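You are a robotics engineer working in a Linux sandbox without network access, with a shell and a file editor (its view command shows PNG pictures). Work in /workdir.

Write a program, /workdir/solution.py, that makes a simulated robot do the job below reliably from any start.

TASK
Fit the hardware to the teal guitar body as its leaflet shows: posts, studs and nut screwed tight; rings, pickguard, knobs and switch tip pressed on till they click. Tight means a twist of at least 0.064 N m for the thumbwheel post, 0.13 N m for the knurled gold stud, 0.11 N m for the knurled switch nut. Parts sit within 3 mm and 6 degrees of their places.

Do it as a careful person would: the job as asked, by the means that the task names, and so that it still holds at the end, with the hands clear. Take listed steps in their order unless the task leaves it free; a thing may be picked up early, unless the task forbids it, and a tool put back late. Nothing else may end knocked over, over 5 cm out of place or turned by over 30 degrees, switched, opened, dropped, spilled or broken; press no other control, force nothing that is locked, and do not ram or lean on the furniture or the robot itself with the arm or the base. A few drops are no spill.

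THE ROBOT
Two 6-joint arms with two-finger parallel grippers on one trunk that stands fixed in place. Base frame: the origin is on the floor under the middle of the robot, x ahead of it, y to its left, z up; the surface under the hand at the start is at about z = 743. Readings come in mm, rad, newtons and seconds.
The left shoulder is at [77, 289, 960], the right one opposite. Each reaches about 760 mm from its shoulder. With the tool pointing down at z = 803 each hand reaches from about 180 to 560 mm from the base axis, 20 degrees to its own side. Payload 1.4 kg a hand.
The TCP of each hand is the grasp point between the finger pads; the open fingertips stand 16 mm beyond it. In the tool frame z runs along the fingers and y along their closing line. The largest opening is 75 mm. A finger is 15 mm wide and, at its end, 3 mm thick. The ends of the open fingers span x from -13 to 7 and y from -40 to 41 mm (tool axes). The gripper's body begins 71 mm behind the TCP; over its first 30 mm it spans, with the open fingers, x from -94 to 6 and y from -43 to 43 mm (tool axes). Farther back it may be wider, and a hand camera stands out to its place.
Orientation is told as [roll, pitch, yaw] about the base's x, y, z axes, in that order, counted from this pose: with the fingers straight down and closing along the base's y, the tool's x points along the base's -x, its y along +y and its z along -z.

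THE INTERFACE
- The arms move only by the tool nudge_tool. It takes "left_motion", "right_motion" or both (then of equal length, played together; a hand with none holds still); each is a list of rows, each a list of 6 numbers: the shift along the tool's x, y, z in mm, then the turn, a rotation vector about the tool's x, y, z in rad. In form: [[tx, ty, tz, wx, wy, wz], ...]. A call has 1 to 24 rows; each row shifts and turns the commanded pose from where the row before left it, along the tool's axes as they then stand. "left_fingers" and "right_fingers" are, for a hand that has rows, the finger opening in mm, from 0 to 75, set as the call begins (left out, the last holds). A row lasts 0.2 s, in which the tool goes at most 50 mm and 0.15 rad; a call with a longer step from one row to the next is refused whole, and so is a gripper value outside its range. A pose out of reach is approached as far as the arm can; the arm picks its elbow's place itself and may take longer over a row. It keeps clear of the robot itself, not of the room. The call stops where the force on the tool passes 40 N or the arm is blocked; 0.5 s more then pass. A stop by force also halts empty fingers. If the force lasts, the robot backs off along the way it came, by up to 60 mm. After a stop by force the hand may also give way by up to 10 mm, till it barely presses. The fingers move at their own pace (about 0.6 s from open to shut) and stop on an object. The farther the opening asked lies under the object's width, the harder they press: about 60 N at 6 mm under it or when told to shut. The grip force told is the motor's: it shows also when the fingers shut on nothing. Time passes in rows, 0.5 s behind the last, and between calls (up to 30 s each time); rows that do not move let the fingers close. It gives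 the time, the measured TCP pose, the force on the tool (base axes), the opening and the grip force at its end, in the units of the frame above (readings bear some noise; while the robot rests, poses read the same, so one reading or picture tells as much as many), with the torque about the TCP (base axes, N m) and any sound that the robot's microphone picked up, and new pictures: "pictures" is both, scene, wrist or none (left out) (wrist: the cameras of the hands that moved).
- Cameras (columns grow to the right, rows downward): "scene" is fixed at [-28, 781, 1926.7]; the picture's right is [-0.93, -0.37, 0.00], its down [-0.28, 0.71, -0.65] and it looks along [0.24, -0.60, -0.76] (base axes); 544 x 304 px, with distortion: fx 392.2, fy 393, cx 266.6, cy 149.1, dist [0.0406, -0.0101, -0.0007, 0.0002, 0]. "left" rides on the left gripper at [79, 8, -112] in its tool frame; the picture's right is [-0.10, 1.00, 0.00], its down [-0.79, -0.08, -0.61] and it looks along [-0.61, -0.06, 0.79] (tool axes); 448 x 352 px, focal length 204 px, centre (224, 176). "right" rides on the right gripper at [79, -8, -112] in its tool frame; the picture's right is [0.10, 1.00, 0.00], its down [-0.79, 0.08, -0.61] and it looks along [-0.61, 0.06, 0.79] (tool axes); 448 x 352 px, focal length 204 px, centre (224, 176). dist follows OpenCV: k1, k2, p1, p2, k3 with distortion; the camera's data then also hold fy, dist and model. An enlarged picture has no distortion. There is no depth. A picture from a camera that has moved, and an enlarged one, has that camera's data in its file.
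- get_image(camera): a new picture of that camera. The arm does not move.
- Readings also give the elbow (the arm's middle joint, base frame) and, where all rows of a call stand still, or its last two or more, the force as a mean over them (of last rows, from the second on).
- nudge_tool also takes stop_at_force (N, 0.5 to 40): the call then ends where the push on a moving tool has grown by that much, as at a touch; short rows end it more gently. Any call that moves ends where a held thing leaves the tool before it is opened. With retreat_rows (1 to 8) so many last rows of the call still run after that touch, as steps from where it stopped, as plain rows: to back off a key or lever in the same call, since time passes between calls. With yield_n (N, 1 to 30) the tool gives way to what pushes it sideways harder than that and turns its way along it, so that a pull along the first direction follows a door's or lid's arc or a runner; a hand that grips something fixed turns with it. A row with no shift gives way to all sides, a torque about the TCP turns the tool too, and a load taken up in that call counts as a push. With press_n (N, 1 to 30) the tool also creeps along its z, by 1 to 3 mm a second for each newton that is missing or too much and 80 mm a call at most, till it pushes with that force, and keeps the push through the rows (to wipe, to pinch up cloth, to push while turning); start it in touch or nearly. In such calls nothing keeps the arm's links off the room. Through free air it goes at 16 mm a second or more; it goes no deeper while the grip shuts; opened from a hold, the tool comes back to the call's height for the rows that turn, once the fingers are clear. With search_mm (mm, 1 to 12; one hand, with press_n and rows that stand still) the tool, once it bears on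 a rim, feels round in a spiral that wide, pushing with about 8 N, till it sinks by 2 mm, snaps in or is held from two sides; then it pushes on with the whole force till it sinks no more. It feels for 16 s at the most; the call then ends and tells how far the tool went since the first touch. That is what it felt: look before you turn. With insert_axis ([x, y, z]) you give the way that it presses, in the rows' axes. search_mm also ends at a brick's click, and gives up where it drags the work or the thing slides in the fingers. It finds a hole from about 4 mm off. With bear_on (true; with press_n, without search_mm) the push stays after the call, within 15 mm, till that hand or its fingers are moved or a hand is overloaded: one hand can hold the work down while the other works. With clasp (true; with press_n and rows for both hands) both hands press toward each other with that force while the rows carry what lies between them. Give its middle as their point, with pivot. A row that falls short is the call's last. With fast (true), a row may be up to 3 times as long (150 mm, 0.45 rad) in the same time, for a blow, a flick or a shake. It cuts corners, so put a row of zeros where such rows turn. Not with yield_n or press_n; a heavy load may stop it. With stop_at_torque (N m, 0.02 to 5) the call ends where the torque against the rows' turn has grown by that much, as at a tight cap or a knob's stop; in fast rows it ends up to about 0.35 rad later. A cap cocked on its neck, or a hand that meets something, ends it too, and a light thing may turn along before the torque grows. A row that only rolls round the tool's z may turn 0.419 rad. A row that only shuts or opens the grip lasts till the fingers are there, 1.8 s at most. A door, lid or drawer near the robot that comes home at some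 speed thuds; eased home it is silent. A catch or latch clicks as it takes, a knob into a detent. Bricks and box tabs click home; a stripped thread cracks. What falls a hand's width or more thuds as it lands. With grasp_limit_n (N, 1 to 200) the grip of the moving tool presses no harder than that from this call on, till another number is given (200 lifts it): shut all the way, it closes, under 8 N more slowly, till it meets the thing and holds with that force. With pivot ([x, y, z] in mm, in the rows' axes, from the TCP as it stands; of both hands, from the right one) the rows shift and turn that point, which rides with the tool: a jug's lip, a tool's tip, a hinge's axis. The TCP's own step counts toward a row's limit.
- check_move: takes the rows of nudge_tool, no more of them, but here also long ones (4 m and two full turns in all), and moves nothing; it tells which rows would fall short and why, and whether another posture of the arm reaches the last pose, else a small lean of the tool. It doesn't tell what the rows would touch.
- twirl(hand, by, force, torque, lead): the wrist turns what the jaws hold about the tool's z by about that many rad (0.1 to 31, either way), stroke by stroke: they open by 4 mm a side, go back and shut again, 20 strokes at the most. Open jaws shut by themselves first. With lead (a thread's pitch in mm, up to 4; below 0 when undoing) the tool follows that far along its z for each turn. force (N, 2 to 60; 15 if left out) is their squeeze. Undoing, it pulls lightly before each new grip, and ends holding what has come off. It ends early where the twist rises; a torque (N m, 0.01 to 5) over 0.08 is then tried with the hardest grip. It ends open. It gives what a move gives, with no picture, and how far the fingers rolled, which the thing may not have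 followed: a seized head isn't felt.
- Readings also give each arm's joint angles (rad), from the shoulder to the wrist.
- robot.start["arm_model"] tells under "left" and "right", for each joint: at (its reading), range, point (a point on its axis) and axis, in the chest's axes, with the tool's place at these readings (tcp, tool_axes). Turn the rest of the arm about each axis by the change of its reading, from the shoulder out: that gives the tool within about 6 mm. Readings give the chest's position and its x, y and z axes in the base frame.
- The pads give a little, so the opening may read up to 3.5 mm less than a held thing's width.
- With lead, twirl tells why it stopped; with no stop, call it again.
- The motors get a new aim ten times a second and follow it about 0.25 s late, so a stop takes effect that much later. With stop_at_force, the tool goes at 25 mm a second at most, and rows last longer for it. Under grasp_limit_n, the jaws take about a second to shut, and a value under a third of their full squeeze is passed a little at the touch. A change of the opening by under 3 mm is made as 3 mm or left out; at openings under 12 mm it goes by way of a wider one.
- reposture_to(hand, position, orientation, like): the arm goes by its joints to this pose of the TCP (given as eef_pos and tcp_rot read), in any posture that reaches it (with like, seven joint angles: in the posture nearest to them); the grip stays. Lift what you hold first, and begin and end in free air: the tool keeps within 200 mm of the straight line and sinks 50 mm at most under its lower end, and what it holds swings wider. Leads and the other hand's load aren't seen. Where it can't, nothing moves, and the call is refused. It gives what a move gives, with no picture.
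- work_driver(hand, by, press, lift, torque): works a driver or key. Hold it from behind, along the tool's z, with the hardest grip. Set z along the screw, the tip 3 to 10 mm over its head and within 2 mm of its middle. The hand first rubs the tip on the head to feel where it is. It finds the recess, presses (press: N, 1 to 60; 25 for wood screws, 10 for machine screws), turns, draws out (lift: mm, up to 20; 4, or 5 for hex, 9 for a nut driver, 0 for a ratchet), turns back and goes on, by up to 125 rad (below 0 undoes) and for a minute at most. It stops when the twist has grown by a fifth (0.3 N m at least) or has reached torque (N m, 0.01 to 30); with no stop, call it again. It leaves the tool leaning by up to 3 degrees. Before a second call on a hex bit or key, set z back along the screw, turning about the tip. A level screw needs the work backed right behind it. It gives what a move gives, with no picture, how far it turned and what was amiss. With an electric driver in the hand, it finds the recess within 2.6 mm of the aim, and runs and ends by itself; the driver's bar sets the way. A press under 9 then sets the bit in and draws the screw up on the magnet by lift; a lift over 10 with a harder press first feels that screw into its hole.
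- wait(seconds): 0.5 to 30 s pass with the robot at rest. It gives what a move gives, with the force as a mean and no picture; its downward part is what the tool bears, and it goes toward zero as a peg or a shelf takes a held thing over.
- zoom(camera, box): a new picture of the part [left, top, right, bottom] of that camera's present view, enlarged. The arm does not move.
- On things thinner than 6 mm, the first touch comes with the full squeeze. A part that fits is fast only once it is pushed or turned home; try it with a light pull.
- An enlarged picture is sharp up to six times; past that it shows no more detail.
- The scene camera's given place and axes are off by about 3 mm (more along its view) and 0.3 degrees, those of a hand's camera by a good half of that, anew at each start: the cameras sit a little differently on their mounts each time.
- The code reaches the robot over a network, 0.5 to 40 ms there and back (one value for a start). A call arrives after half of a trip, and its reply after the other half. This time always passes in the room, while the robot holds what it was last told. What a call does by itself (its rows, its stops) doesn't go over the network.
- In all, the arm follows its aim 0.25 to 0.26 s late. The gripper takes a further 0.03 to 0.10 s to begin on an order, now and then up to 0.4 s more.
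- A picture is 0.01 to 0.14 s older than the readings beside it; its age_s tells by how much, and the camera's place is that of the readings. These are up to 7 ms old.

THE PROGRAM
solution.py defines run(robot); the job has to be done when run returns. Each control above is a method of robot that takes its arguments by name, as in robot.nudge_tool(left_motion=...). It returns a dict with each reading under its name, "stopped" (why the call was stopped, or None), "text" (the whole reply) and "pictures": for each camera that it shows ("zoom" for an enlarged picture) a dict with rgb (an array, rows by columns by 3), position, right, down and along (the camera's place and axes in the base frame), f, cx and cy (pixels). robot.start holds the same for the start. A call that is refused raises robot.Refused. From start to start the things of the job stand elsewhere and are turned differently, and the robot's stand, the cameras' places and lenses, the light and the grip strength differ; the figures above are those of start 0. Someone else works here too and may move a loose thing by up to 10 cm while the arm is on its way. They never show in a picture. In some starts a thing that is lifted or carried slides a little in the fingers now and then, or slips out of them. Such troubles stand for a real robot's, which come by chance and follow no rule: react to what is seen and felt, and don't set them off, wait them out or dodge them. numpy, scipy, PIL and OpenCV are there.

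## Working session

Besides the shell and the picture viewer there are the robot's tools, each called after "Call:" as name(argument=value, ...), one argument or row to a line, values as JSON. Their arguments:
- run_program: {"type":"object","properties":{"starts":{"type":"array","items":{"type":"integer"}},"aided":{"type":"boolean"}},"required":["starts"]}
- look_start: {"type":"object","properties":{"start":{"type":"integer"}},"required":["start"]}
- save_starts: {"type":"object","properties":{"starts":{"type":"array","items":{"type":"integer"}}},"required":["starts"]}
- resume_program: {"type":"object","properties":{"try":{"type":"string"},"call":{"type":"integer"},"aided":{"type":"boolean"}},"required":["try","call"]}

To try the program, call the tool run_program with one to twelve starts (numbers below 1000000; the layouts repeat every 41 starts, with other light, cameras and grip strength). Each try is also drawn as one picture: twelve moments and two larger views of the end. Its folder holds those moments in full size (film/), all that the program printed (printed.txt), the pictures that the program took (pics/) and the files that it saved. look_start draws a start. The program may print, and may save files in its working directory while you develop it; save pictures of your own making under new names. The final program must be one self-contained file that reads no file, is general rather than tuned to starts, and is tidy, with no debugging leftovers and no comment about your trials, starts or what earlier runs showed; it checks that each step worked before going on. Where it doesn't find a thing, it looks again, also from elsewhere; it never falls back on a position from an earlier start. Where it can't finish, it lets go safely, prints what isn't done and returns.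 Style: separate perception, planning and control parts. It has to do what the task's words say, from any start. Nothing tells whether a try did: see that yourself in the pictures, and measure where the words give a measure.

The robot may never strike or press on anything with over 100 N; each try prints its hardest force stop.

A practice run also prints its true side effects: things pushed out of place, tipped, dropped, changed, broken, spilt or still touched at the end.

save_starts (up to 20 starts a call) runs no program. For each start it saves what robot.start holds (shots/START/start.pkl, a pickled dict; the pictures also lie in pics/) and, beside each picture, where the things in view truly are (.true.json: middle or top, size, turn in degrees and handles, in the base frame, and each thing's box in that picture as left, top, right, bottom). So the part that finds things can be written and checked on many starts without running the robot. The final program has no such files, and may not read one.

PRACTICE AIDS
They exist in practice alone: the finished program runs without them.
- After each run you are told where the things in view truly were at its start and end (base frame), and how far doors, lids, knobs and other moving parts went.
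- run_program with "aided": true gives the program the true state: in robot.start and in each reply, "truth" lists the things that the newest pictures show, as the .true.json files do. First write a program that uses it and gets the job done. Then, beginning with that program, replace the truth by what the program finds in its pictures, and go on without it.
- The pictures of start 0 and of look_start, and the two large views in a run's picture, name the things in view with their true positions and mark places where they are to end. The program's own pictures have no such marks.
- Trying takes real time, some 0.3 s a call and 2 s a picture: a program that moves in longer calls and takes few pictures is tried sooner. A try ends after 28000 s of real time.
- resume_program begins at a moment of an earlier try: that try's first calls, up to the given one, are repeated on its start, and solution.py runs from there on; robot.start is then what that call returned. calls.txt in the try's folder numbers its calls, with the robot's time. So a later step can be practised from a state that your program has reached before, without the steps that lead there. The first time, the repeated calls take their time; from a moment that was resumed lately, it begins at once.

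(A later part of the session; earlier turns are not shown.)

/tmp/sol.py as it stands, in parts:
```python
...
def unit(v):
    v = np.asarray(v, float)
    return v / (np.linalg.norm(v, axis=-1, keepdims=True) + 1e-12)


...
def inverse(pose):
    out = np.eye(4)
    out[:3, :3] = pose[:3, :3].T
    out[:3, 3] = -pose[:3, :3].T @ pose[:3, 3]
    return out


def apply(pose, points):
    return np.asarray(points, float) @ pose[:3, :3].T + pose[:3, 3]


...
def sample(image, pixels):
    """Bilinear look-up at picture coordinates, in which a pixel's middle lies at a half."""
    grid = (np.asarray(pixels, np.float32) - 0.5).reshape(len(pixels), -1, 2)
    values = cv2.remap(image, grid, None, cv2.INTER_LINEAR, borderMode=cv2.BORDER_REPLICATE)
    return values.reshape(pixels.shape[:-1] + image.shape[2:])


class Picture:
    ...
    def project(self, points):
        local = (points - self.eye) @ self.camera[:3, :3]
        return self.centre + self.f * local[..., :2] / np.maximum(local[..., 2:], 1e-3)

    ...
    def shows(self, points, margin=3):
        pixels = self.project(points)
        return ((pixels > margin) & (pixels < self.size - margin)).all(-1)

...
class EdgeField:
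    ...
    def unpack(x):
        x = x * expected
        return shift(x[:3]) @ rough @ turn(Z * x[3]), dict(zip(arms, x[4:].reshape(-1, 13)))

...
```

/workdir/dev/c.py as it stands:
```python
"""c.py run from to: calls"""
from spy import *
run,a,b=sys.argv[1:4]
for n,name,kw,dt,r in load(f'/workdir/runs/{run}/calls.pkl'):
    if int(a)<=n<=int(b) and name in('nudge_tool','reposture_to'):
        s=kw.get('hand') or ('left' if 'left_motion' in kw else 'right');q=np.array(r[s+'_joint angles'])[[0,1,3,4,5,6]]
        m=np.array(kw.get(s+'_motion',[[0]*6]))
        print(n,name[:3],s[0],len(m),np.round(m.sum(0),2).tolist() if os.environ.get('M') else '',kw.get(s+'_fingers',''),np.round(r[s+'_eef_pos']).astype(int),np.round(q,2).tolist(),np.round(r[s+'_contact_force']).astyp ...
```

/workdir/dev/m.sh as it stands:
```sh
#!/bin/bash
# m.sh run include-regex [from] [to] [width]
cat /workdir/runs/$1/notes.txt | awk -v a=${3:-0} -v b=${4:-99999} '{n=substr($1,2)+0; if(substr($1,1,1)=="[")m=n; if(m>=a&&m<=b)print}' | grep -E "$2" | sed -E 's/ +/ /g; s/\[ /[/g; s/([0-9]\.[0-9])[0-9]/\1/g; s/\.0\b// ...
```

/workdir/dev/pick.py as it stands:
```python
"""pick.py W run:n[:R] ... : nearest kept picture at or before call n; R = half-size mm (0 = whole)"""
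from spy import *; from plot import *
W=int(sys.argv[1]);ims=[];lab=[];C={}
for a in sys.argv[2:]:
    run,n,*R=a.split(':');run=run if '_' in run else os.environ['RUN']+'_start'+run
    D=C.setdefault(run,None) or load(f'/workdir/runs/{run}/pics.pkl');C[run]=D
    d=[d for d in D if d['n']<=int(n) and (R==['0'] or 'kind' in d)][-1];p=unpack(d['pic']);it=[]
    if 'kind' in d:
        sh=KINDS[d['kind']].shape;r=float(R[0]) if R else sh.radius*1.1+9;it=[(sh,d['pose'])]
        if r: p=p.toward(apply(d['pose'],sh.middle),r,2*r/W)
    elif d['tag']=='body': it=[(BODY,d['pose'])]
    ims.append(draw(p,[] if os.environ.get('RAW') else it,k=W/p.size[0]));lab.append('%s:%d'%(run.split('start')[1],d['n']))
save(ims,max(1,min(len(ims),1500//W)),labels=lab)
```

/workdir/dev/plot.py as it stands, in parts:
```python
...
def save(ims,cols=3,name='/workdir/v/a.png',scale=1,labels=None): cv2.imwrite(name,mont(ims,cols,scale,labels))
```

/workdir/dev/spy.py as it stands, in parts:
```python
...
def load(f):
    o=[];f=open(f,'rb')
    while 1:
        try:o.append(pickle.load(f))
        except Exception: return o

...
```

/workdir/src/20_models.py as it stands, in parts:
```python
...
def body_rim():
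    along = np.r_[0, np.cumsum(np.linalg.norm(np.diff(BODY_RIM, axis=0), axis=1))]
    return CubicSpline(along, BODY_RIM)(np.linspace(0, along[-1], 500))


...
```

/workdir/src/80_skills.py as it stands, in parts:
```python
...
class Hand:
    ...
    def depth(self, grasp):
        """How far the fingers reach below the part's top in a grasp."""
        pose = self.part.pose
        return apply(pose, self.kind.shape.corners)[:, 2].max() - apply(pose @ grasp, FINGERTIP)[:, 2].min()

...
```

View /workdir/v/a.png

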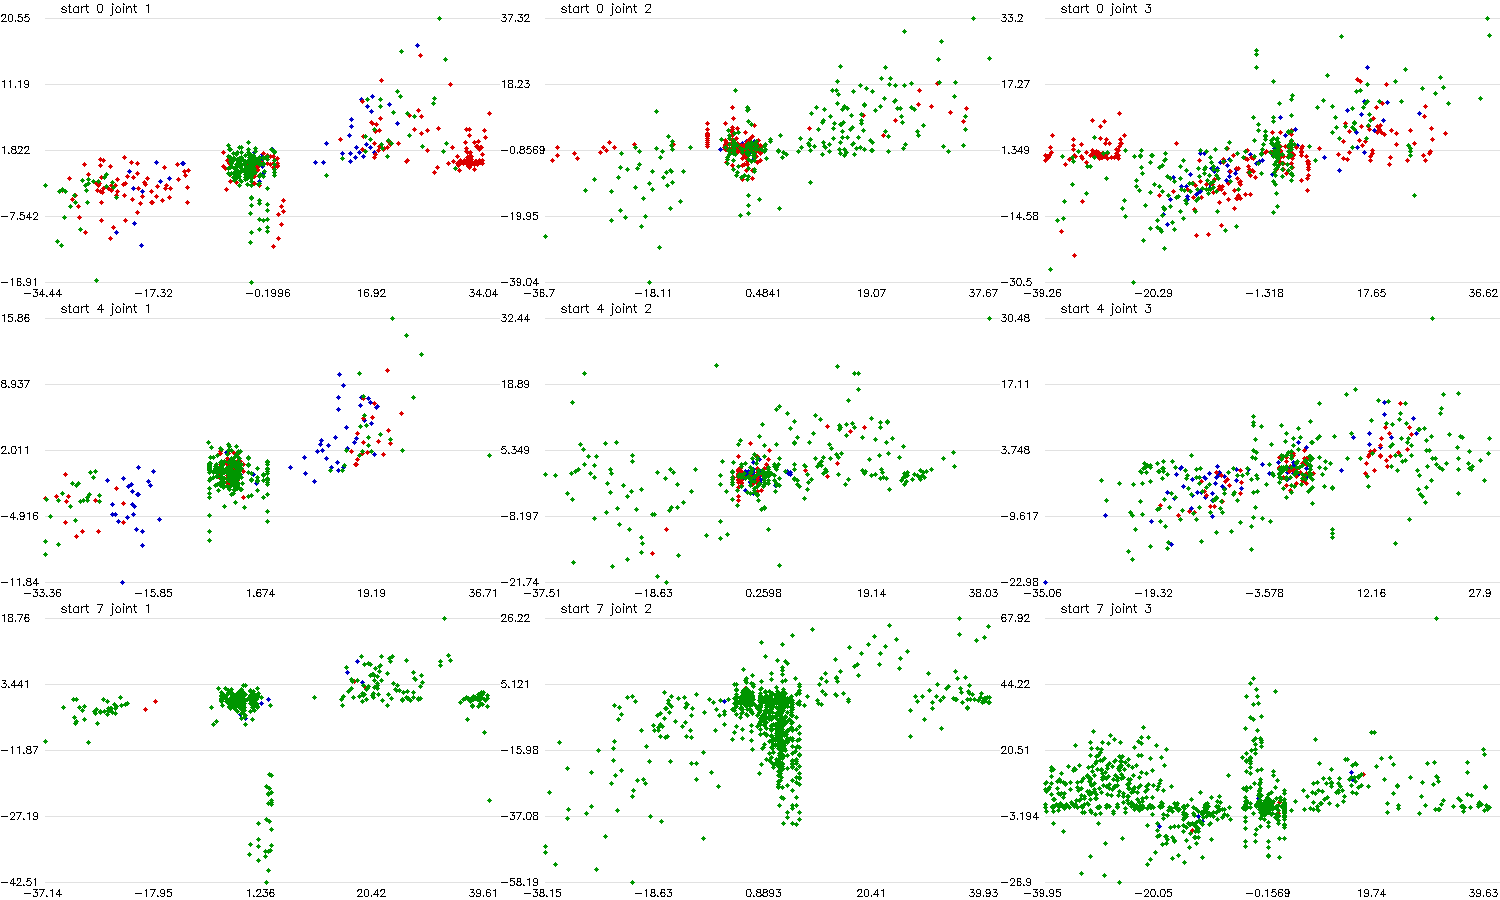

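```bash
cd /workdir/dev; ./m.sh 033_start7 ' at |TROUBLE|pressed|MISSED|=====|closed|plan|FAILED|lifted|grip|slid' 345 470 130 | head -70; RUN=033 python pick.py 500 7:360 7:380 7:390 7:395 7:440 7:460
```

```text
[346 424s] closed 15.2 17.2 [0.3 0.6 2.8]
[355 430s] at [0.1 -0.1 -0.1 -0.5 -0.5 0.1] F [1. 0.3 -1. ] open 33.2
[355 430s] ===== 2 tailpiece
[355 430s] plan tailpiece n 1 total 4 pick 0.4 put 3.5 left tilt 0.3 0.3 from [545.1 263.4 748.9] to 0 [457 -73 788.4] mins [0 inf
[362 444s] plan tailpiece n 1 total 4 pick 0.4 put 3.5 left tilt 0.3 0.3 from [543.1 261.9 746.4] to 0 [457 -73 788.4] mins [0. in
[369 450s] closed 17.2 17.2 [-0.1 -0 -0.1 ]
[370 451s] lifted 16 14.8 [-0.2 0.7 -0.8]
[371 451s] grip sup 0.8 change [-0 -0.4 0.3 -0.1 -0 -0.6] y [0.3 -0 11.4]
[375 460s] grip sup 0.8 change [-0 -0 -0 -0 0.4 0.1] y [0.3 -0 11.5]
[376 460s] at [5.2 5.4 4.8 1.2 -1.2 -0] F [-0.8 1.6 -0.5] open 17.2
[378 462s] grip sup 0.8 change [-0 0 0 0 0 -0] y [0.3 -0 11.5]
[379 462s] at [1.9 2 4.3 0.4 -0.4 -0] F [-1. 2.3 -1.9] open 17.2
[381 463s] grip sup 0.8 change [0 0 0 0 -0 -0. ] y [0.3 -0 11.5 ]
[382 463s] at [-0.5 -0.4 5.6 -0.1 0 -0] F [4. -4.4 -2.3] open 17.2
[384 464s] grip sup 0.8 change [-0 -0.1 -0.1 -0 0.2 0] y [0.2 -0 11.6]
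[385 464s] at [1 1 0.4 0.2 -0.1 -0] F [-1.4 1.5 0.3] open 17.2
[387 465s] grip sup 0.8 change [-0 -0 -0 -0 0 -0] y [0.2 -0 11.7]
[388 465s] at [-0.8 -0.7 0.4 -0 0.2 -0] F [-2.6 4.2 0.2] open 17.2
[389 468s] pressed 4 [-2.1 2.1 3.5] [] [-0.9 -0.3 -0.5 0 0.2 -0.1]
[391 469s] grip sup 0.8 change [0 0.1 0 0.2 -0 0] y [0.2 -0 11.6]
[392 469s] at [-0.8 -0.6 0.7 0.1 0.2 -0] F [-0.6 0.8 -1.3] open 17.2
[396 472s] at [-1.7 -1 2.7 20.4 -0.4 -178.7] F [0. 0.1 -0.6] open 33.2
[396 472s] TROUBLE the tailpiece is not seated [('fit_part', 89)]
[409 490s] at [1.9 1.7 1.4 1.2 12.9 0.1 ] F [-2.2 -1.6 -0.3] open 75
[409 490s] plan tailpiece n 1 total 1.9 pick 1.7 put 0.1 right tilt 0.1 0.1 from [462 -74.9 795.6] to 0 [460.5 -71.3 787.4] mins [
[412 494s] plan tailpiece n 1 total 1.9 pick 1.7 put 0.1 right tilt 0 0.1 from [459.7 -75.9 798.4] to 0 [460.5 -71.3 787.4] mins [
[417 499s] closed 17.2 17.2 [0.5 -0.3 2.3]
[418 500s] lifted 16 15.1 [-0.1 0.9 -1.5]
[419 500s] grip sup 0.8 change [0 -0 -0.2 0 -1.3 -0.1] y [-0.4 0 10.6 ]
[422 503s] grip sup 0.8 change [0.1 -0.1 0.2 -0 -0.6 -0] y [-0.3 -0 10.3]
[423 503s] at [1.5 -0.7 11.6 -1.4 0.6 0] F [-0.4 -1.2 0.3] open 17.2
[425 505s] grip sup 0.8 change [0 -0 0.1 -0 -0.1 -0] y [-0.3 -0 10.2]
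[426 505s] at [0.5 -2 5.9 -0.3 -0.7 -0.2] F [3. 0.8 -0.1] open 17.2
[431 508s] grip sup 0.8 change [-0 0 -0 -0. -0 0] y [-0.3 -0 10.2]
[432 508s] at [-0.5 0.3 5.1 0.3 -0.4 0.1] F [3.5 1.3 -0.9] open 17.2
[434 509s] grip sup 0.8 change [-0 0 -0 0 -0 0] y [-0.3 -0 10.2]
[435 509s] at [-0.5 0.3 5.1 0.3 -0.4 0.1] F [0.7 0.3 4.1] open 17.2
[435 509s] MISSED
[437 515s] grip sup 0.8 change [0 0 -0 0 -0 0] y [-0.3 -0 10.3 ]
[438 515s] at [-0.5 0.1 3.1 -0 0 -0] F [-1.3 -1.2 0.2] open 17.2
[438 515s] MISSED
[440 520s] grip sup 0.8 change [-0. -0 0 -0 0 0] y [-0.3 -0 10.2]
[441 520s] at [-1.3 -0.9 3.1 -0.2 0 0.3 ] F [-0.7 -1.3 0.5] open 17.2
[441 520s] MISSED
[443 522s] lifted 6 6.2 [0. 0.3 -2. ]
[445 523s] grip sup 0.8 change [-0 0 -0 -0.1 0 0] y [-0.3 -0 10.3]
[446 523s] at [-1.6 0.7 6.2 0 0 0.1 ] F [3.8 2.2 -0.3] open 17.2
[452 527s] grip sup 0.8 change [-0 -0 0 -0 0 0. ] y [-0.3 -0 10.3 ]
[453 527s] at [-0.7 1.1 6.3 0.1 -0.2 -0.1] F [2.7 1.3 0.7] open 17.2
[455 528s] grip sup 0.8 change [-0. -0 0 -0 0 0] y [-0.3 -0 10.2]
[456 528s] at [-0.7 1.1 6.3 0 -0.3 -0.1] F [3.8 1.7 5.4] open 17.2
[456 528s] MISSED
[458 534s] grip sup 0.8 change [0 -0 0 -0 0 0] y [-0.3 -0 10.2]
[459 534s] at [-0.4 1.1 6.3 0 0.2 0] F [-2.8 -1.1 2. ] open 17.2
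[459 534s] MISSED
[461 539s] grip sup 0.8 change [-0 0 -0 0 0 0] y [-0.3 -0 10.3]
[462 539s] at [-0.8 0.4 6.1 0 0 0] F [-2.9 -2.1 1.4] open 17.2
[462 539s] MISSED
[464 541s] lifted 6 7 [1.2 1.4 -1.5]
[466 542s] grip sup 0.8 change [0. -0 0 -0 -0 0] y [-0.3 -0 10.2]
[467 542s] at [-0.2 1 6.4 0.2 -0 -0] F [0.2 0.8 2.9] open 17.2
[469 544s] grip sup 0.8 change [-0 -0. -0 -0 0 0] y [-0.3 -0 10.3 ]
[470 544s] at [-0.2 1 6.2 0 -0 -0] F [-2.7 -2.1 1.9] open 17.2
[470 544s] MISSED
```

View /workdir/v/a.png

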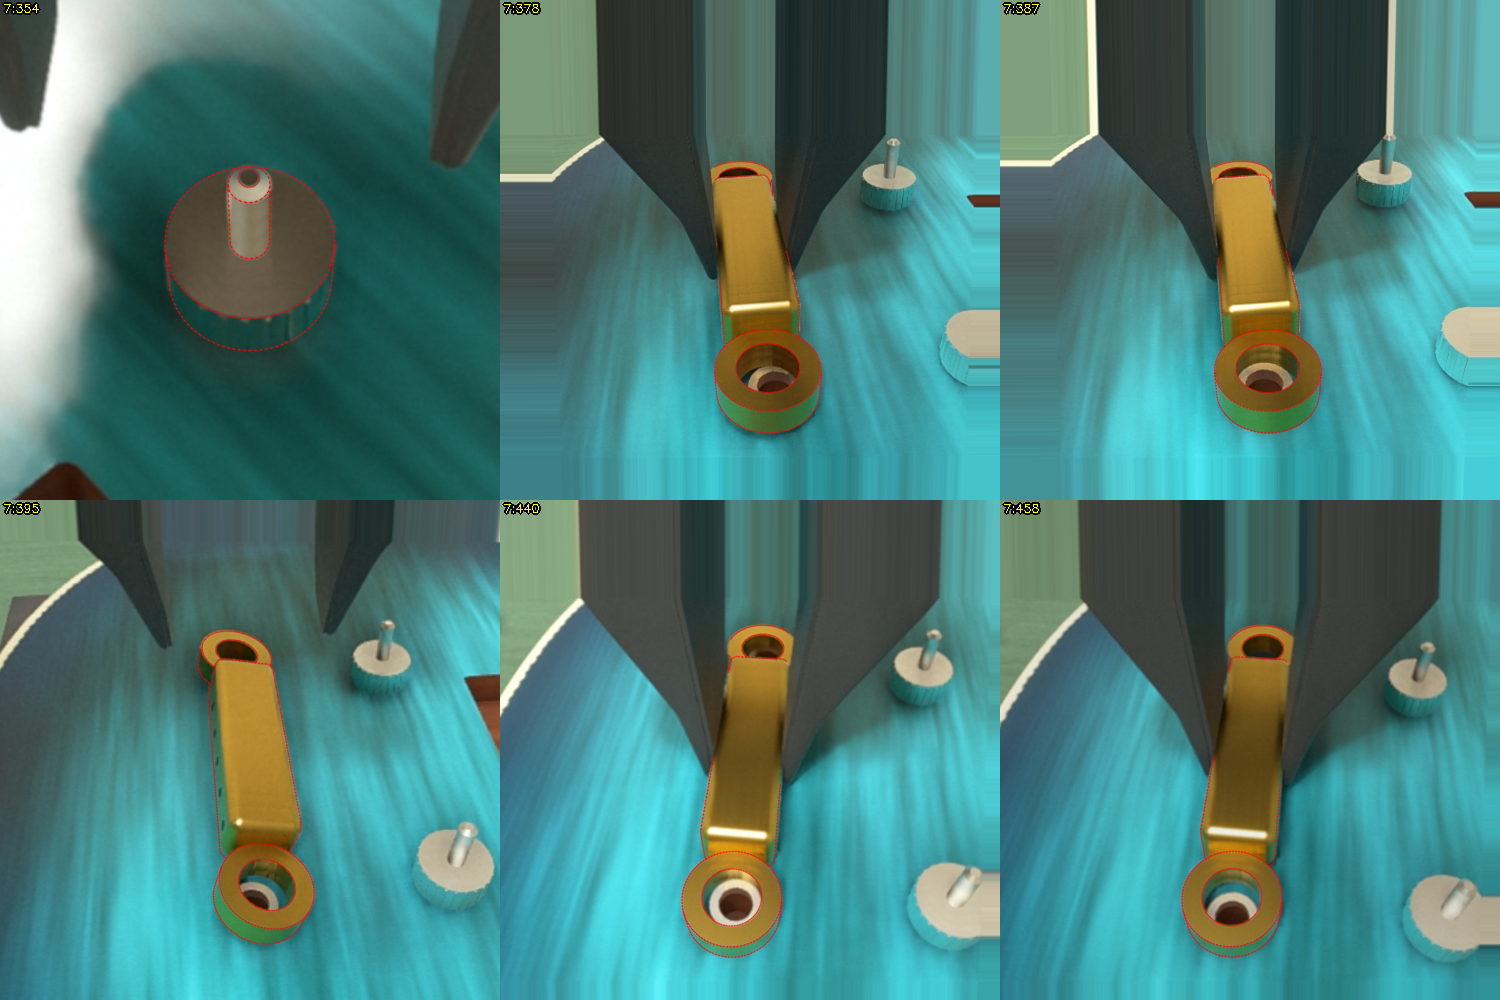

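```bash
cd /workdir/dev; M=1 python c.py 033_start7 389 395; python c.py 033_start7 420 460; ls ../runs/033_start7 ../runs/033_start7/film | head -40
```

```text
389 nud l 8 [23.05, 17.59, 16.35, -0.05, 0.08, 0.02]  [460 -93 811] [0.78, 1.11, 0.81, 0.87, 1.77, 0.76] [-2  2  3] 17.2 []
390 nud l 4 [-23.77, -16.28, -22.45, 0.06, -0.07, -0.02]  [462 -94 814] [0.78, 1.1, 0.81, 0.87, 1.77, 0.76] [-1  1 -1] 17.2 []
393 nud l 1 [-1.83, -0.38, -1.78, 0.0, -0.01, -0.0]  [462 -95 818] [0.78, 1.1, 0.8, 0.88, 1.77, 0.76] [ 4 -3  0] 17.2 []
394 nud l 7 [-12.18, -2.93, -30.99, -0.01, 0.01, 0.0] 33.2 [464 -96 860] [0.78, 1.09, 0.66, 1.01, 1.77, 0.76] [ 0  0 -1] 33.2 []
420 nud r 8   [468 -71 814] [0.46, 0.96, 1.08, 1.01, 1.56, 0.48] [0 0 0] 17.2 []
421 rep r 1   [468 -71 814] [0.46, 0.96, 1.08, 1.01, 1.56, 0.48] [ 0 -1  0] 17.2 []
424 nud r 3   [467 -70 809] [0.48, 0.95, 1.11, 0.97, 1.59, 0.49] [3 1 0] 17.2 []
427 nud r 1   [469 -70 808] [0.47, 0.95, 1.12, 0.96, 1.58, 0.49] [ 0 -1 -1] 17.2 []
428 nud r 1   [470 -71 808] [0.47, 0.95, 1.12, 0.96, 1.58, 0.49] [ 1  1 -2] 17.2 []
429 nud r 1   [471 -71 809] [0.47, 0.94, 1.12, 0.96, 1.59, 0.48] [ 3  0 -1] 17.2 []
430 nud r 1   [470 -70 808] [0.47, 0.94, 1.12, 0.95, 1.59, 0.49] [ 4  1 -1] 17.2 []
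433 nud r 4   [469 -70 807] [0.48, 0.95, 1.12, 0.95, 1.59, 0.49] [1 0 4] 17.2 []
436 nud r 23   [469 -69 806] [0.47, 0.95, 1.12, 0.95, 1.57, 0.49] [-1 -1  0] 17.2 []
439 nud r 23   [468 -68 805] [0.48, 0.95, 1.12, 0.95, 1.57, 0.48] [-1 -1  0] 17.2 []
442 nud r 2   [468 -68 807] [0.47, 0.95, 1.12, 0.96, 1.57, 0.48] [ 1  0 -1] 17.2 []
443 nud r 3   [468 -68 813] [0.47, 0.95, 1.1, 0.98, 1.57, 0.48] [ 0  0 -2] 17.2 []
444 nud r 2   [471 -70 810] [0.47, 0.94, 1.11, 0.96, 1.58, 0.49] [4 2 0] 17.2 []
447 nud r 1   [471 -70 808] [0.47, 0.95, 1.11, 0.96, 1.58, 0.49] [0 0 2] 17.2 []
448 nud r 1   [470 -70 810] [0.47, 0.95, 1.11, 0.96, 1.58, 0.49] [ 3  2 -1] 17.2 []
449 nud r 1   [470 -70 809] [0.47, 0.95, 1.11, 0.96, 1.59, 0.49] [2 0 0] 17.2 []
450 nud r 1   [470 -69 809] [0.48, 0.95, 1.11, 0.96, 1.58, 0.49] [ 0  0 -1] 17.2 []
451 nud r 1   [470 -69 809] [0.47, 0.95, 1.11, 0.96, 1.59, 0.49] [3 1 1] 17.2 []
454 nud r 4   [470 -70 808] [0.47, 0.95, 1.11, 0.96, 1.58, 0.49] [4 2 5] 17.2 []
457 nud r 23   [470 -69 808] [0.47, 0.94, 1.12, 0.95, 1.58, 0.49] [-3 -1  2] 17.2 []
460 nud r 23   [469 -68 808] [0.48, 0.94, 1.12, 0.95, 1.58, 0.49] [-3 -2  1] 17.2 []
../runs/033_start7:
calls.pkl
calls.txt
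film
film.png
notes.txt
pics
pics.pkl
printed.txt
solution.py
state_128.pkl
state_1357.pkl
state_252.pkl
state_355.pkl

../runs/033_start7/film:
00_0s.png
01_79s.png
02_168s.png
03_332s.png
04_520s.png
05_885s.png
06_1098s.png
07_1504s.png
08_1848s.png
09_2519s.png
10_2940s.png
11_3313s.png
```

```bash
cd /workdir/dev; RUN=033 python pick.py 740 7:459:0 7:419:0 && python - <<'E'
import cv2,numpy as np
a=cv2.imread('/workdir/v/a.png');b=cv2.imread('/workdir/runs/033_start7/film/04_520s.png');print(a.shape,b.shape)
b=cv2.resize(b,None,fx=a.shape[1]/b.shape[1]*.7,fy=a.shape[1]/b.shape[1]*.7);b=np.pad(b,((0,0),(0,a.shape[1]-b.shape[1]),(0,0)))
cv2.imwrite('/workdir/v/a.png',np.vstack([a,b]))
E
```

```text
(581, 1480, 3) (400, 640, 3)
```

View /workdir/v/a.png

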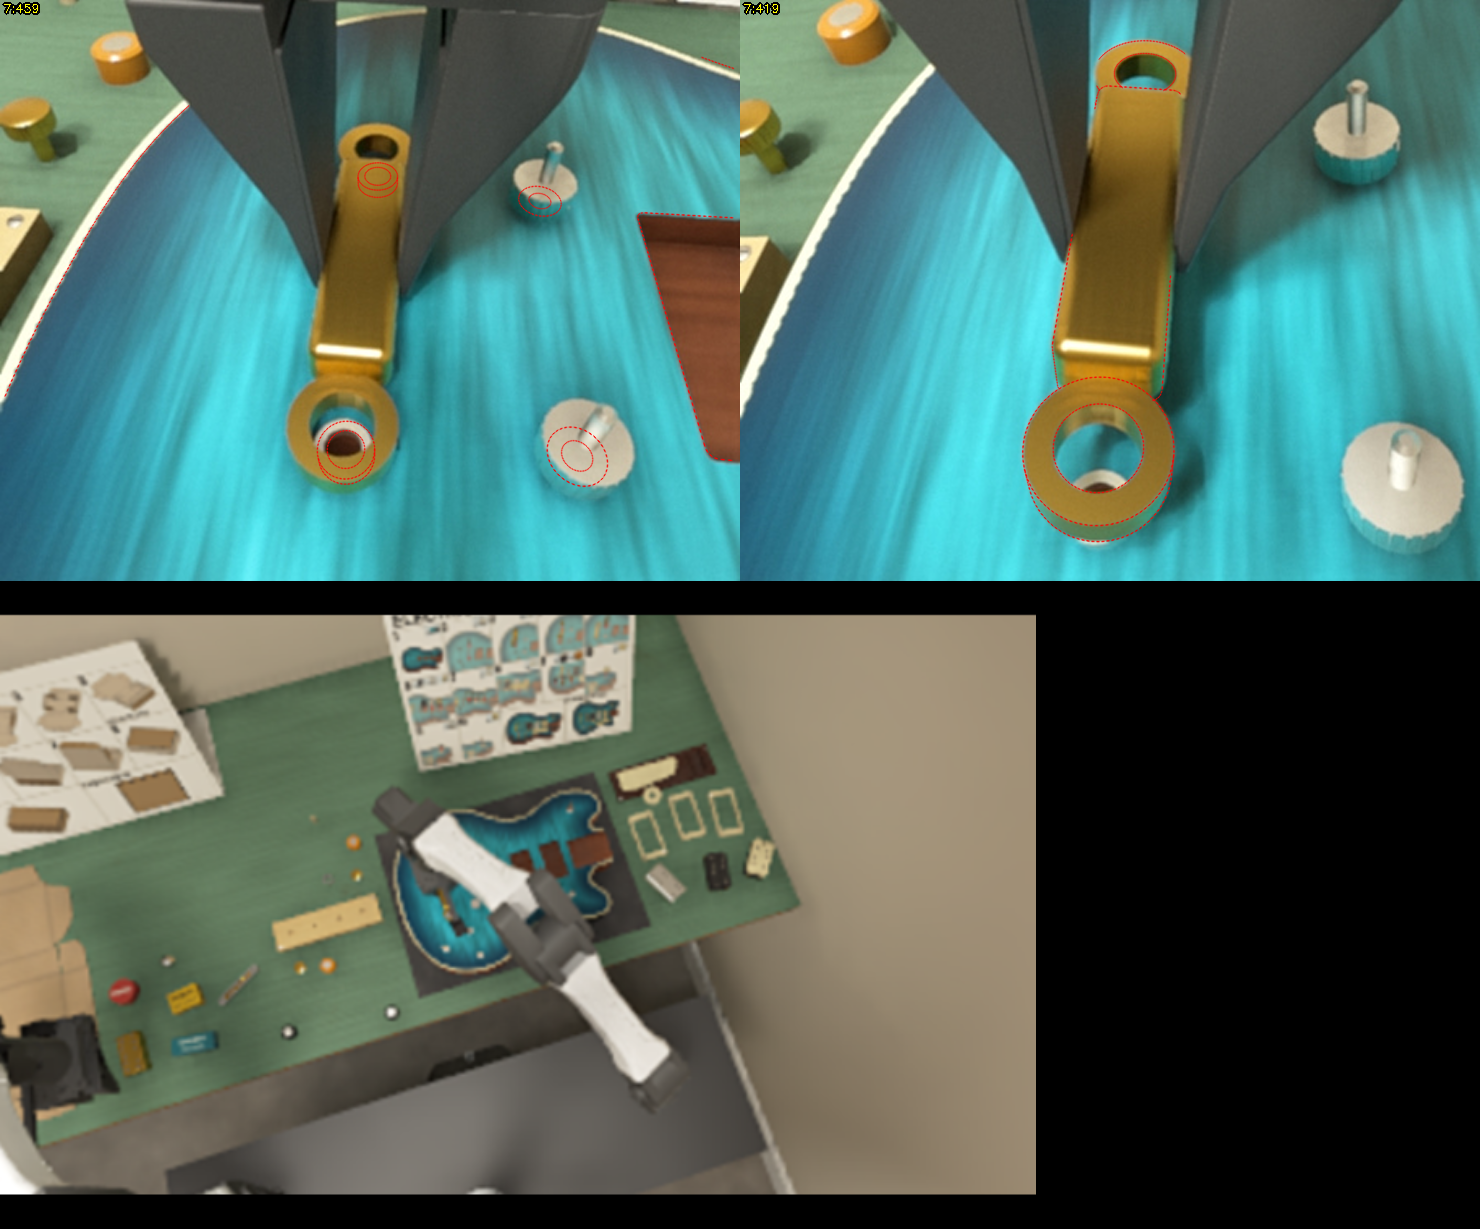

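```bash
cd /workdir/dev; cat > d81.py <<'E'
from spy import *; from plot import *
rim=body_rim();nor=unit(np.gradient(rim,axis=0)@[[0,-1],[1,0]]);off=np.arange(-6,6,.1)
ims=[]
for st in (1,6):
    D=[d for d in load(f'/workdir/runs/033_start{st}/pics.pkl') if d['tag']=='body'][::3]
    S=np.zeros((2,500,len(off),3));N=np.zeros((2,500))
    for d in D:
        p=unpack(d['pic']);P=apply(d['pose'],np.concatenate([rim[:,None]+nor[:,None]*off[None,:,None],np.zeros((500,len(off),1))],-1))
        ok=p.shows(P).all(1)&(sample(p.clear,p.project(P[:,60])/4)>.5)&(p.f/p.depth(P[:,60])>1.5)
        far=(apply(inverse(d['pose']),p.eye)[:2]-rim)*nor;far=far.sum(1)<0
        v=sample(np.float32(p.rgb),np.clip(p.project(P),-1e3,1e3))
        for k in (0,1): m=ok&(far==k);S[k,m]+=v[m];N[k,m]+=1
    for k in (0,1):
        im=cv2.resize(np.uint8(S[k]/np.maximum(N[k],1)[:,None,None]).transpose(1,0,2)[...,::-1],(1500,120),interpolation=cv2.INTER_NEAREST)
        im[60,::4]=(0,0,255);im[40,::8]=(255,0,255);ims.append(im)
save(ims,1)
E
python d81.py
```

```text
(no output)
```

View /workdir/v/a.png

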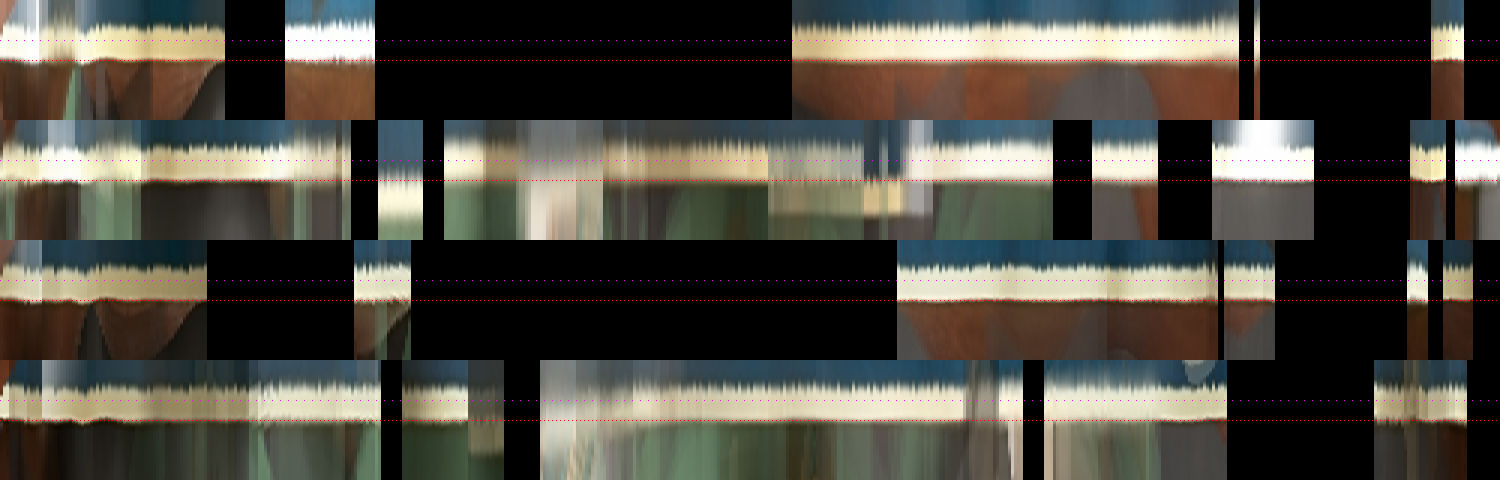

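```bash
cd /workdir/dev; R=' at |TROUBLE|pressed|MISSED|=====|sweep|stopped [0-9]|FAILED'; for a in "1 600 640" "4 500 540" "9 455 490" "9 950 995"; do set -- $a; echo "--- $1"; ./m.sh 033_start$1 "$R" $2 $3 110 | tail -12; done; for a in "1 1745 1800" "1 1160 1200"; do set -- $a; echo "--- $1"; ./m.sh 033_start$1 "$R" $2 $3 100 | tail -17; done
```

```text
--- 1
[601 730s] at [1.3 -2.4 14.3 0.1 -0.7 -0] F [0.1 0.8 0. ] open 17.2
[605 732s] at [0.4 1.3 14.6 -0.1 -0.5 -1.6] F [-0.3 1.4 0.3] open 17.2
[608 734s] at [-0 -0.4 8 -1.3 -0.7 -2] F [0.3 1.7 0.2] open 17.4
[611 735s] at [-0.1 -0.4 8.1 -1.1 -0.3 -1.1] F [0.5 2. 0.6] open 17.4
[612 737s] pressed 4 [-0.2 -0.1 6.6] [] [0 -0.5 7 -1 -0.4 -1. ]
[615 739s] at [-0.1 -0.3 8.1 -1.1 -0.4 -1] F [0.3 -1.4 0.6] open 17.4
[619 742s] at [-0.3 -0.4 11.7 -2 0.2 -0.8] F [-0.8 0.3 -1.4] open 35.3
[619 742s] TROUBLE the gold stud is not seated [('fit_part', 89)]
[634 768s] at [0.4 0.3 5.7 -0 -0.2 -61.7] F [-0.8 1.5 0.3] open 75
[634 768s] sweep left 0.2 0.7
[638 782s] at [0 0.3 7.2 -0.1 -0.2 -61.9] F [0. 0.8 1.1] open 44.9
--- 4
[506 606s] at [0.4 -1.1 5.6 -0 0 -0.1] F [-0.4 -0.9 -0.2] open 17.2
[509 608s] at [-0.6 0.5 0.7 0.4 0.3 -0.2 ] F [-0.3 -0.4 2.7] open 17.2
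[512 609s] at [-0.2 0.3 0.7 -0 -0 -0.1] F [2.7 1.7 -1. ] open 17.2
[513 611s] pressed 4 [1.9 1.3 5.6] [] [-0.4 0.4 0 -0 -0 -0.1]
[516 612s] at [-0.2 0.3 0.6 -0. -0 -0.1 ] F [-1.6 -0.3 -0.3] open 17.2
[520 616s] at [-0.3 0.4 1.2 0.1 0.4 -0.1] F [-1.2 -0.3 -1.1] open 33.2
[520 616s] TROUBLE the gold stud is not seated [('fit_part', 89)]
[536 644s] at [0.3 -0.3 0.8 -0.5 0.8 -0] F [-2. -2.9 -1.1] open 75
--- 9
[456 526s] at [-0.1 0.1 7.8 -0.7 -0.3 -0.1] F [-0.1 -0.3 2.4] open 17.1
[459 526s] at [-0 0 7.7 -0.7 -0.3 0.2] F [-3.5 4.1 1.2] open 17.1
[460 529s] pressed 4 [-1.4 1.9 5.9] [] [-0.5 1.4 6.3 0.2 0 0.2]
[463 530s] at [0.1 -0 7.6 -0.7 -0.3 0.1] F [3.8 -2.7 1.7] open 17.1
[467 533s] at [0.1 -0.2 7.2 0 0 0.8] F [-2.1 2.5 -1.2] open 35.3
[474 546s] at [-0.6 0.8 0.3 -0.4 -0.5 -0] F [-5.9 -4.1 -1.4] open 75
[474 546s] TROUBLE the gold stud is not seated [('fit_part', 89)]
[484 556s] at [-0.6 0.8 0.4 -0.5 -0.5 -0] F [-0.2 -0.3 -0.4] open 75
[488 559s] at [-0.2 0.6 6.1 -0.6 0.2 120.2] F [-0.1 -0.3 -1.5] open 75
--- 9
[955 1178s] at [-0.1 -0.5 24.7 0 0.2 -0.2] F [-0.1 0.1 -0.4] open 12.9
[958 1180s] at [-1.6 1.1 14.2 0.5 -0.2 0.1] F [0.5 0.2 -0.3] open 12.9
[963 1182s] at [0. -0.9 15.8 -0.1 -0.6 0.1] F [1.5 0.2 -1.3] open 12.9
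[966 1184s] at [-0.7 1.2 6.6 1 0.1 0.1] F [-1.6 -0.6 0. ] open 12.9
[969 1185s] at [-0.7 0.6 0.6 0.2 0.3 0.1] F [2.2 1.2 4.2] open 12.9
[970 1187s] pressed 4 [0.8 0.5 6.2 ] [] [-1 1.4 -0.6 0.3 0.3 0.1]
[973 1188s] at [-0.7 0.7 0.6 0.3 0.2 0.1] F [-2.3 -1.1 0.8] open 12.9
[977 1192s] at [1.1 -0.6 16.5 -119.3 -16.6 119.1] F [2.3 0.5 -1.5] open 30
[977 1192s] TROUBLE the bridge is not seated [('fit_part', 89)]
[987 1202s] at [-0.1 -0.5 0.8 -2.1 5.5 0.2] F [1.5 0.9 0.8] open 74.8
--- 1
[1749 2072s] at [0.5 1.2 13.6 0.3 -0.3 -3] F [1.7 -0.2 -0.6] open 9
[1756 2076s] at [-0.4 0.8 14.1 0.6 -0.1 -0.2] F [-0.1 0.9 0.5] open 9
[1759 2078s] at [-0.4 -0.2 9.5 -0. -0.1 -0.2 ] F [-3.7 -1. 2.8] open 9
[1762 2079s] at [-0.5 -0.2 9.6 0 0.1 0.2 ] F [-1.5 -0.5 4.9] open 9
[1763 2082s] pressed 4 [-1.6 0.1 6.1] [] [-0.4 -0.4 9.2 -0.1 0.1 0.2 ]
[1766 2083s] at [-0.5 -0.2 9.6 -0.1 0.2 0.1] F [-1. -0.5 -1.4] open 9
[1767 2086s] pressed 7 [-1.3 0.1 8.4] [] [-0 -0.2 9.4 -0.1 0.1 0.1]
[1770 2087s] at [-0.4 -0.7 9.6 -0.3 0.1 0.1] F [-2.3 -0.8 -0.6] open 9
[1771 2090s] pressed 10 [0.8 -0.3 13.3] [] [-0 -0.8 9.4 -0.3 0 0.1]
[1774 2091s] at [-0.3 -0.7 9.5 -0.2 0.1 0.1] F [0.7 -0.9 1. ] open 9
[1774 2091s] TROUBLE the switch tip sticks on its way down [('fit_part', 74), ('insert', 213)]
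--- 1
[1161 1380s] at [-0.4 -0.1 2.1 -0.4 -0 -0.1] F [-0.6 0.6 0.4] open 44.5
[1162 1382s] pressed 4 [0.4 0.1 2.7] [] [-0.1 1.2 0.6 -0.1 -0.1 0.1]
[1165 1384s] at [-0.1 -0 1.3 -0.4 -0.2 -0] F [-0.4 0. 0.6] open 44.5
[1167 1387s] pressed 16 [-1.2 -0.3 0.6] [] [-0.3 -0 0.8 -0.2 -0 0]
[1170 1388s] at [-0.1 -0.4 1.3 -0.2 -0 0. ] F [-1.1 -0.6 -0.7] open 44.5
[1172 1391s] pressed 23 [-0.4 -0.4 0.8] [] [-0.3 -0.6 1 -0.2 -0. -0.1]
[1175 1392s] at [-0 -0.6 1.3 -0.3 -0 -0. ] F [-0.1 -0.4 0.1] open 44.5
[1177 1394s] pressed 29 [-0.1 -0.6 1. ] [] [-0.3 0.1 0.7 -0.2 0 0]
[1180 1396s] at [-0 -0.6 1.3 -0.3 0 0] F [0.5 -0.3 0.6] open 44.5
[1182 1398s] pressed 33 [-1.4 -0.3 1.4] [] [-0.2 -0.3 1.1 -0.2 0 -0]
[1185 1400s] at [0 -0.6 1.4 -0.1 0 0] F [0. -0.8 0.2] open 44.5
[1185 1400s] TROUBLE the pickup ring does not click [('fit_part', 74), ('insert', 218)]
```

```bash
cd /workdir/dev; ./m.sh 033_start1 ">>" 1160 1200 330 | head -3;  M=1 python c.py 033_start1 1158 1173; ./m.sh 033_start1 " at |pressed|TROUB|plan" 1186 1260 110| tail -8; ./m.sh 033_start1 " at |pressed|TROUB|lifted|plan" 1775 1900 110 | tail -12;  ./m.sh 033_start4 " at |TROUB|plan|attit|=====" 440 500 150 | tail -12; ./m.sh 033_start9 "attit| part" 974 978 150; python pick.py 370 033_start9:977 033_start1:1773 033_start1:619
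```

```text
[1166 1386s] >> nudge_tool {'right hand out of reach, approached as far as the arm can': "row 6 (row 6: the arm would meet the robot's body; short by 7 mm and 0.07 rad)"}
[1171 1390s] >> nudge_tool {'right hand out of reach, approached as far as the arm can': "row 5 (row 5: the arm would meet the robot's body; short by 20 mm and 0 rad)"}
[1176 1394s] >> nudge_tool {'right hand out of reach, approached as far as the arm can': "row 4 (row 4: the arm would meet the robot's body; short by 21 mm and 0 rad)"}
1159 nud r 3 [2.11, -2.22, 5.71, -0.0, -0.01, 0.01]  [ 367 -184  802] [0.43, 0.2, 2.46, -0.05, 1.81, 0.43] [-1  1  0] 44.5 []
1162 nud r 8 [23.11, -4.57, -1.07, 0.01, 0.09, -0.03]  [ 365 -183  801] [0.43, 0.21, 2.46, -0.05, 1.8, 0.43] [2 1 3] 44.5 []
1163 nud r 4 [-26.34, 8.63, -2.51, -0.03, -0.09, 0.02]  [ 366 -183  801] [0.43, 0.21, 2.46, -0.05, 1.8, 0.43] [0 0 1] 44.5 []
1166 nud r 8 [83.9, -28.71, 5.33, 0.08, 0.29, -0.06]  [ 362 -184  799] [0.43, 0.21, 2.45, -0.03, 1.8, 0.42] [-1  0 14] 44.5 ["row 6 (row 6: the arm would meet the robot's body; short by 7.0 mm and 0.017 rad)"]
1167 rep r 1 [0, 0, 0, 0, 0, 0]  [ 366 -184  801] [0.43, 0.21, 2.45, -0.04, 1.8, 0.43] [-1  0  1] 44.5 []
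1168 nud r 4 [-5.94, 1.29, -0.07, -0.0, -0.02, 0.01]  [ 367 -184  801] [0.43, 0.21, 2.45, -0.04, 1.8, 0.43] [-1 -1 -1] 44.5 []
1171 nud r 8 [117.9, -40.3, 6.32, 0.12, 0.4, -0.09]  [ 362 -184  799] [0.43, 0.21, 2.45, -0.03, 1.8, 0.42] [ 0 -1 16] 44.5 ["row 5 (row 5: the arm would meet the robot's body; short by 20.0 mm and 0.07 rad)"]
1172 rep r 1 [0, 0, 0, 0, 0, 0]  [ 366 -182  802] [0.43, 0.21, 2.45, -0.05, 1.81, 0.43] [0 0 1] 44.5 []
1173 nud r 4 [-5.89, 2.41, -0.54, -0.01, -0.02, 0.01]  [ 367 -182  802] [0.43, 0.21, 2.45, -0.04, 1.8, 0.43] [0 0 0] 44.5 []
[1235 1453s] at [-0.2 0.1 1.2 0.1 -0 0] F [-1.2 -0.8 0.5] open 44.7
[1236 1455s] pressed 16 [0.6 0 17.9] [] [-0.8 1.7 0.1 0.3 0 0]
[1239 1456s] at [-0.2 0.1 1.2 -0. -0.1 -0] F [-1.8 -0.6 0.6] open 44.7
[1240 1459s] pressed 23 [-0.1 -0.1 23] ['snap'] [-1.8 4.1 -2.1 0.9 0.2 0]
[1243 1460s] at [-0 -0 0 0.1 0 0] F [-0.9 -0.5 -0.4] open 44.7
[1247 1463s] at [-0 -0 0 0.3 0.1 0] F [-0.4 -0.7 -0.9] open 58.7
[1247 1463s] plan pickguard n 1 total 0.8 pick 0 put 0.7 right tilt -0 0 from [498.7 -420 757.3] to 0 [300.9 -
[1251 1471s] plan pickguard n 1 total 0.8 pick 0 put 0.7 right tilt 0 0 from [497.5 -418.1 756.1 ] to 0 [300.9
[1812 2138s] at [0.5 -2.9 22.4 0.2 0.1 0.3] F [-1.1 0.2 0. ] open 9
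[1815 2140s] at [0.1 0.3 14.6 0 -0 -0.1] F [1.9 0.3 -0.8] open 9
[1818 2141s] at [0.4 -0.7 14.6 0 0 1.4] F [-0.9 -0.3 0. ] open 9
[1821 2143s] at [0.7 0.1 9 0.8 0.1 1.4 ] F [-2.1 0. 2.4] open 9
[1824 2145s] at [0.8 0.1 8.4 0 -0.1 0.3] F [3.3 1.5 0.7] open 9
[1825 2147s] pressed 4 [-1.4 -0.3 4.4] [] [1.3 0.8 6 0 -0.3 0.1]
[1828 2149s] at [0.8 0.1 7.3 -0.1 -0.1 0.1] F [-1.1 0.8 0.5] open 9
[1829 2151s] pressed 7 [-1.5 -0.4 7.5] [] [1.1 0.7 5.1 0.1 -0.2 0.1]
[1832 2153s] at [0.8 0.1 4.8 0.1 -0 0.1] F [0.4 -1.8 0.3] open 9
[1833 2155s] pressed 16 [0.1 0 15.9] ['snap'] [1.4 0.5 -1.6 0.4 -0.1 0.2 ]
[1836 2156s] at [0.7 0 -0.8 0.2 -0 0.1] F [-0.4 -0.4 1.5] open 9
[1840 2160s] at [0.3 0 -0. 0.3 0 0] F [-0.3 0.6 -1.4] open 26
[452 546s] attitude 0 0.9 48.1 [(0, 0.9, 48), (1.8, 0.3, -30), (1.3, 0.4, -14), (3, 0.4, -4)]
[452 546s] plan tailpiece n 49 total inf pick inf put inf left tilt 0 -3.1 from [416.8 -30.1 788.7] to 0 [417.2 -31.6 786.3] mins [1.2 0.7] [0.6 0]
[455 552s] attitude 3.1 0.7 93.8 [(0, 0.8, 155), (1.4, 0.4, -17), (3.1, 0.6, 61)]
[458 556s] attitude 0 0.8 152.5 [(0, 0.8, 151), (1.3, 0.4, -32), (3.1, 0.6, 68)]
[473 568s] plan tailpiece n 1 total 0 pick 0 put 0 right tilt 0 0 from [415.8 -33 794.3] to 0 [417.2 -31.6 786.3] mins [0.2 0] [0.6 0]
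[476 586s] attitude 0 0.8 147 [(0, 0.8, 128), (1.6, 0.5, 2), (3, 0.7, 100)]
[476 586s] plan tailpiece n 1 total 0 pick 0 put 0 right tilt -0 0 from [414.9 -33.6 794.2] to 0 [417.2 -31.6 786.3] mins [0.2 0] [0.6 0]
[496 601s] at [1.4 -2.2 14.5 -0.3 -0 0.1] F [-0.4 -0.4 0.9] open 17.2
[499 602s] at [0.5 0.1 4.7 0.1 -0 -0] F [-0.1 0.3 1. ] open 17.2
[976 1192s] attitude 0 0.7 145.9 [(0, 0.8, 163), (1.6, 0.8, 185), (3.1, 0.9, 133)]
[976 1192s] part 15 sup 0.8 hue 0.6 merit 0.7 moved [2.1 -3.5 10] lean 1.5 foot 69.2
```

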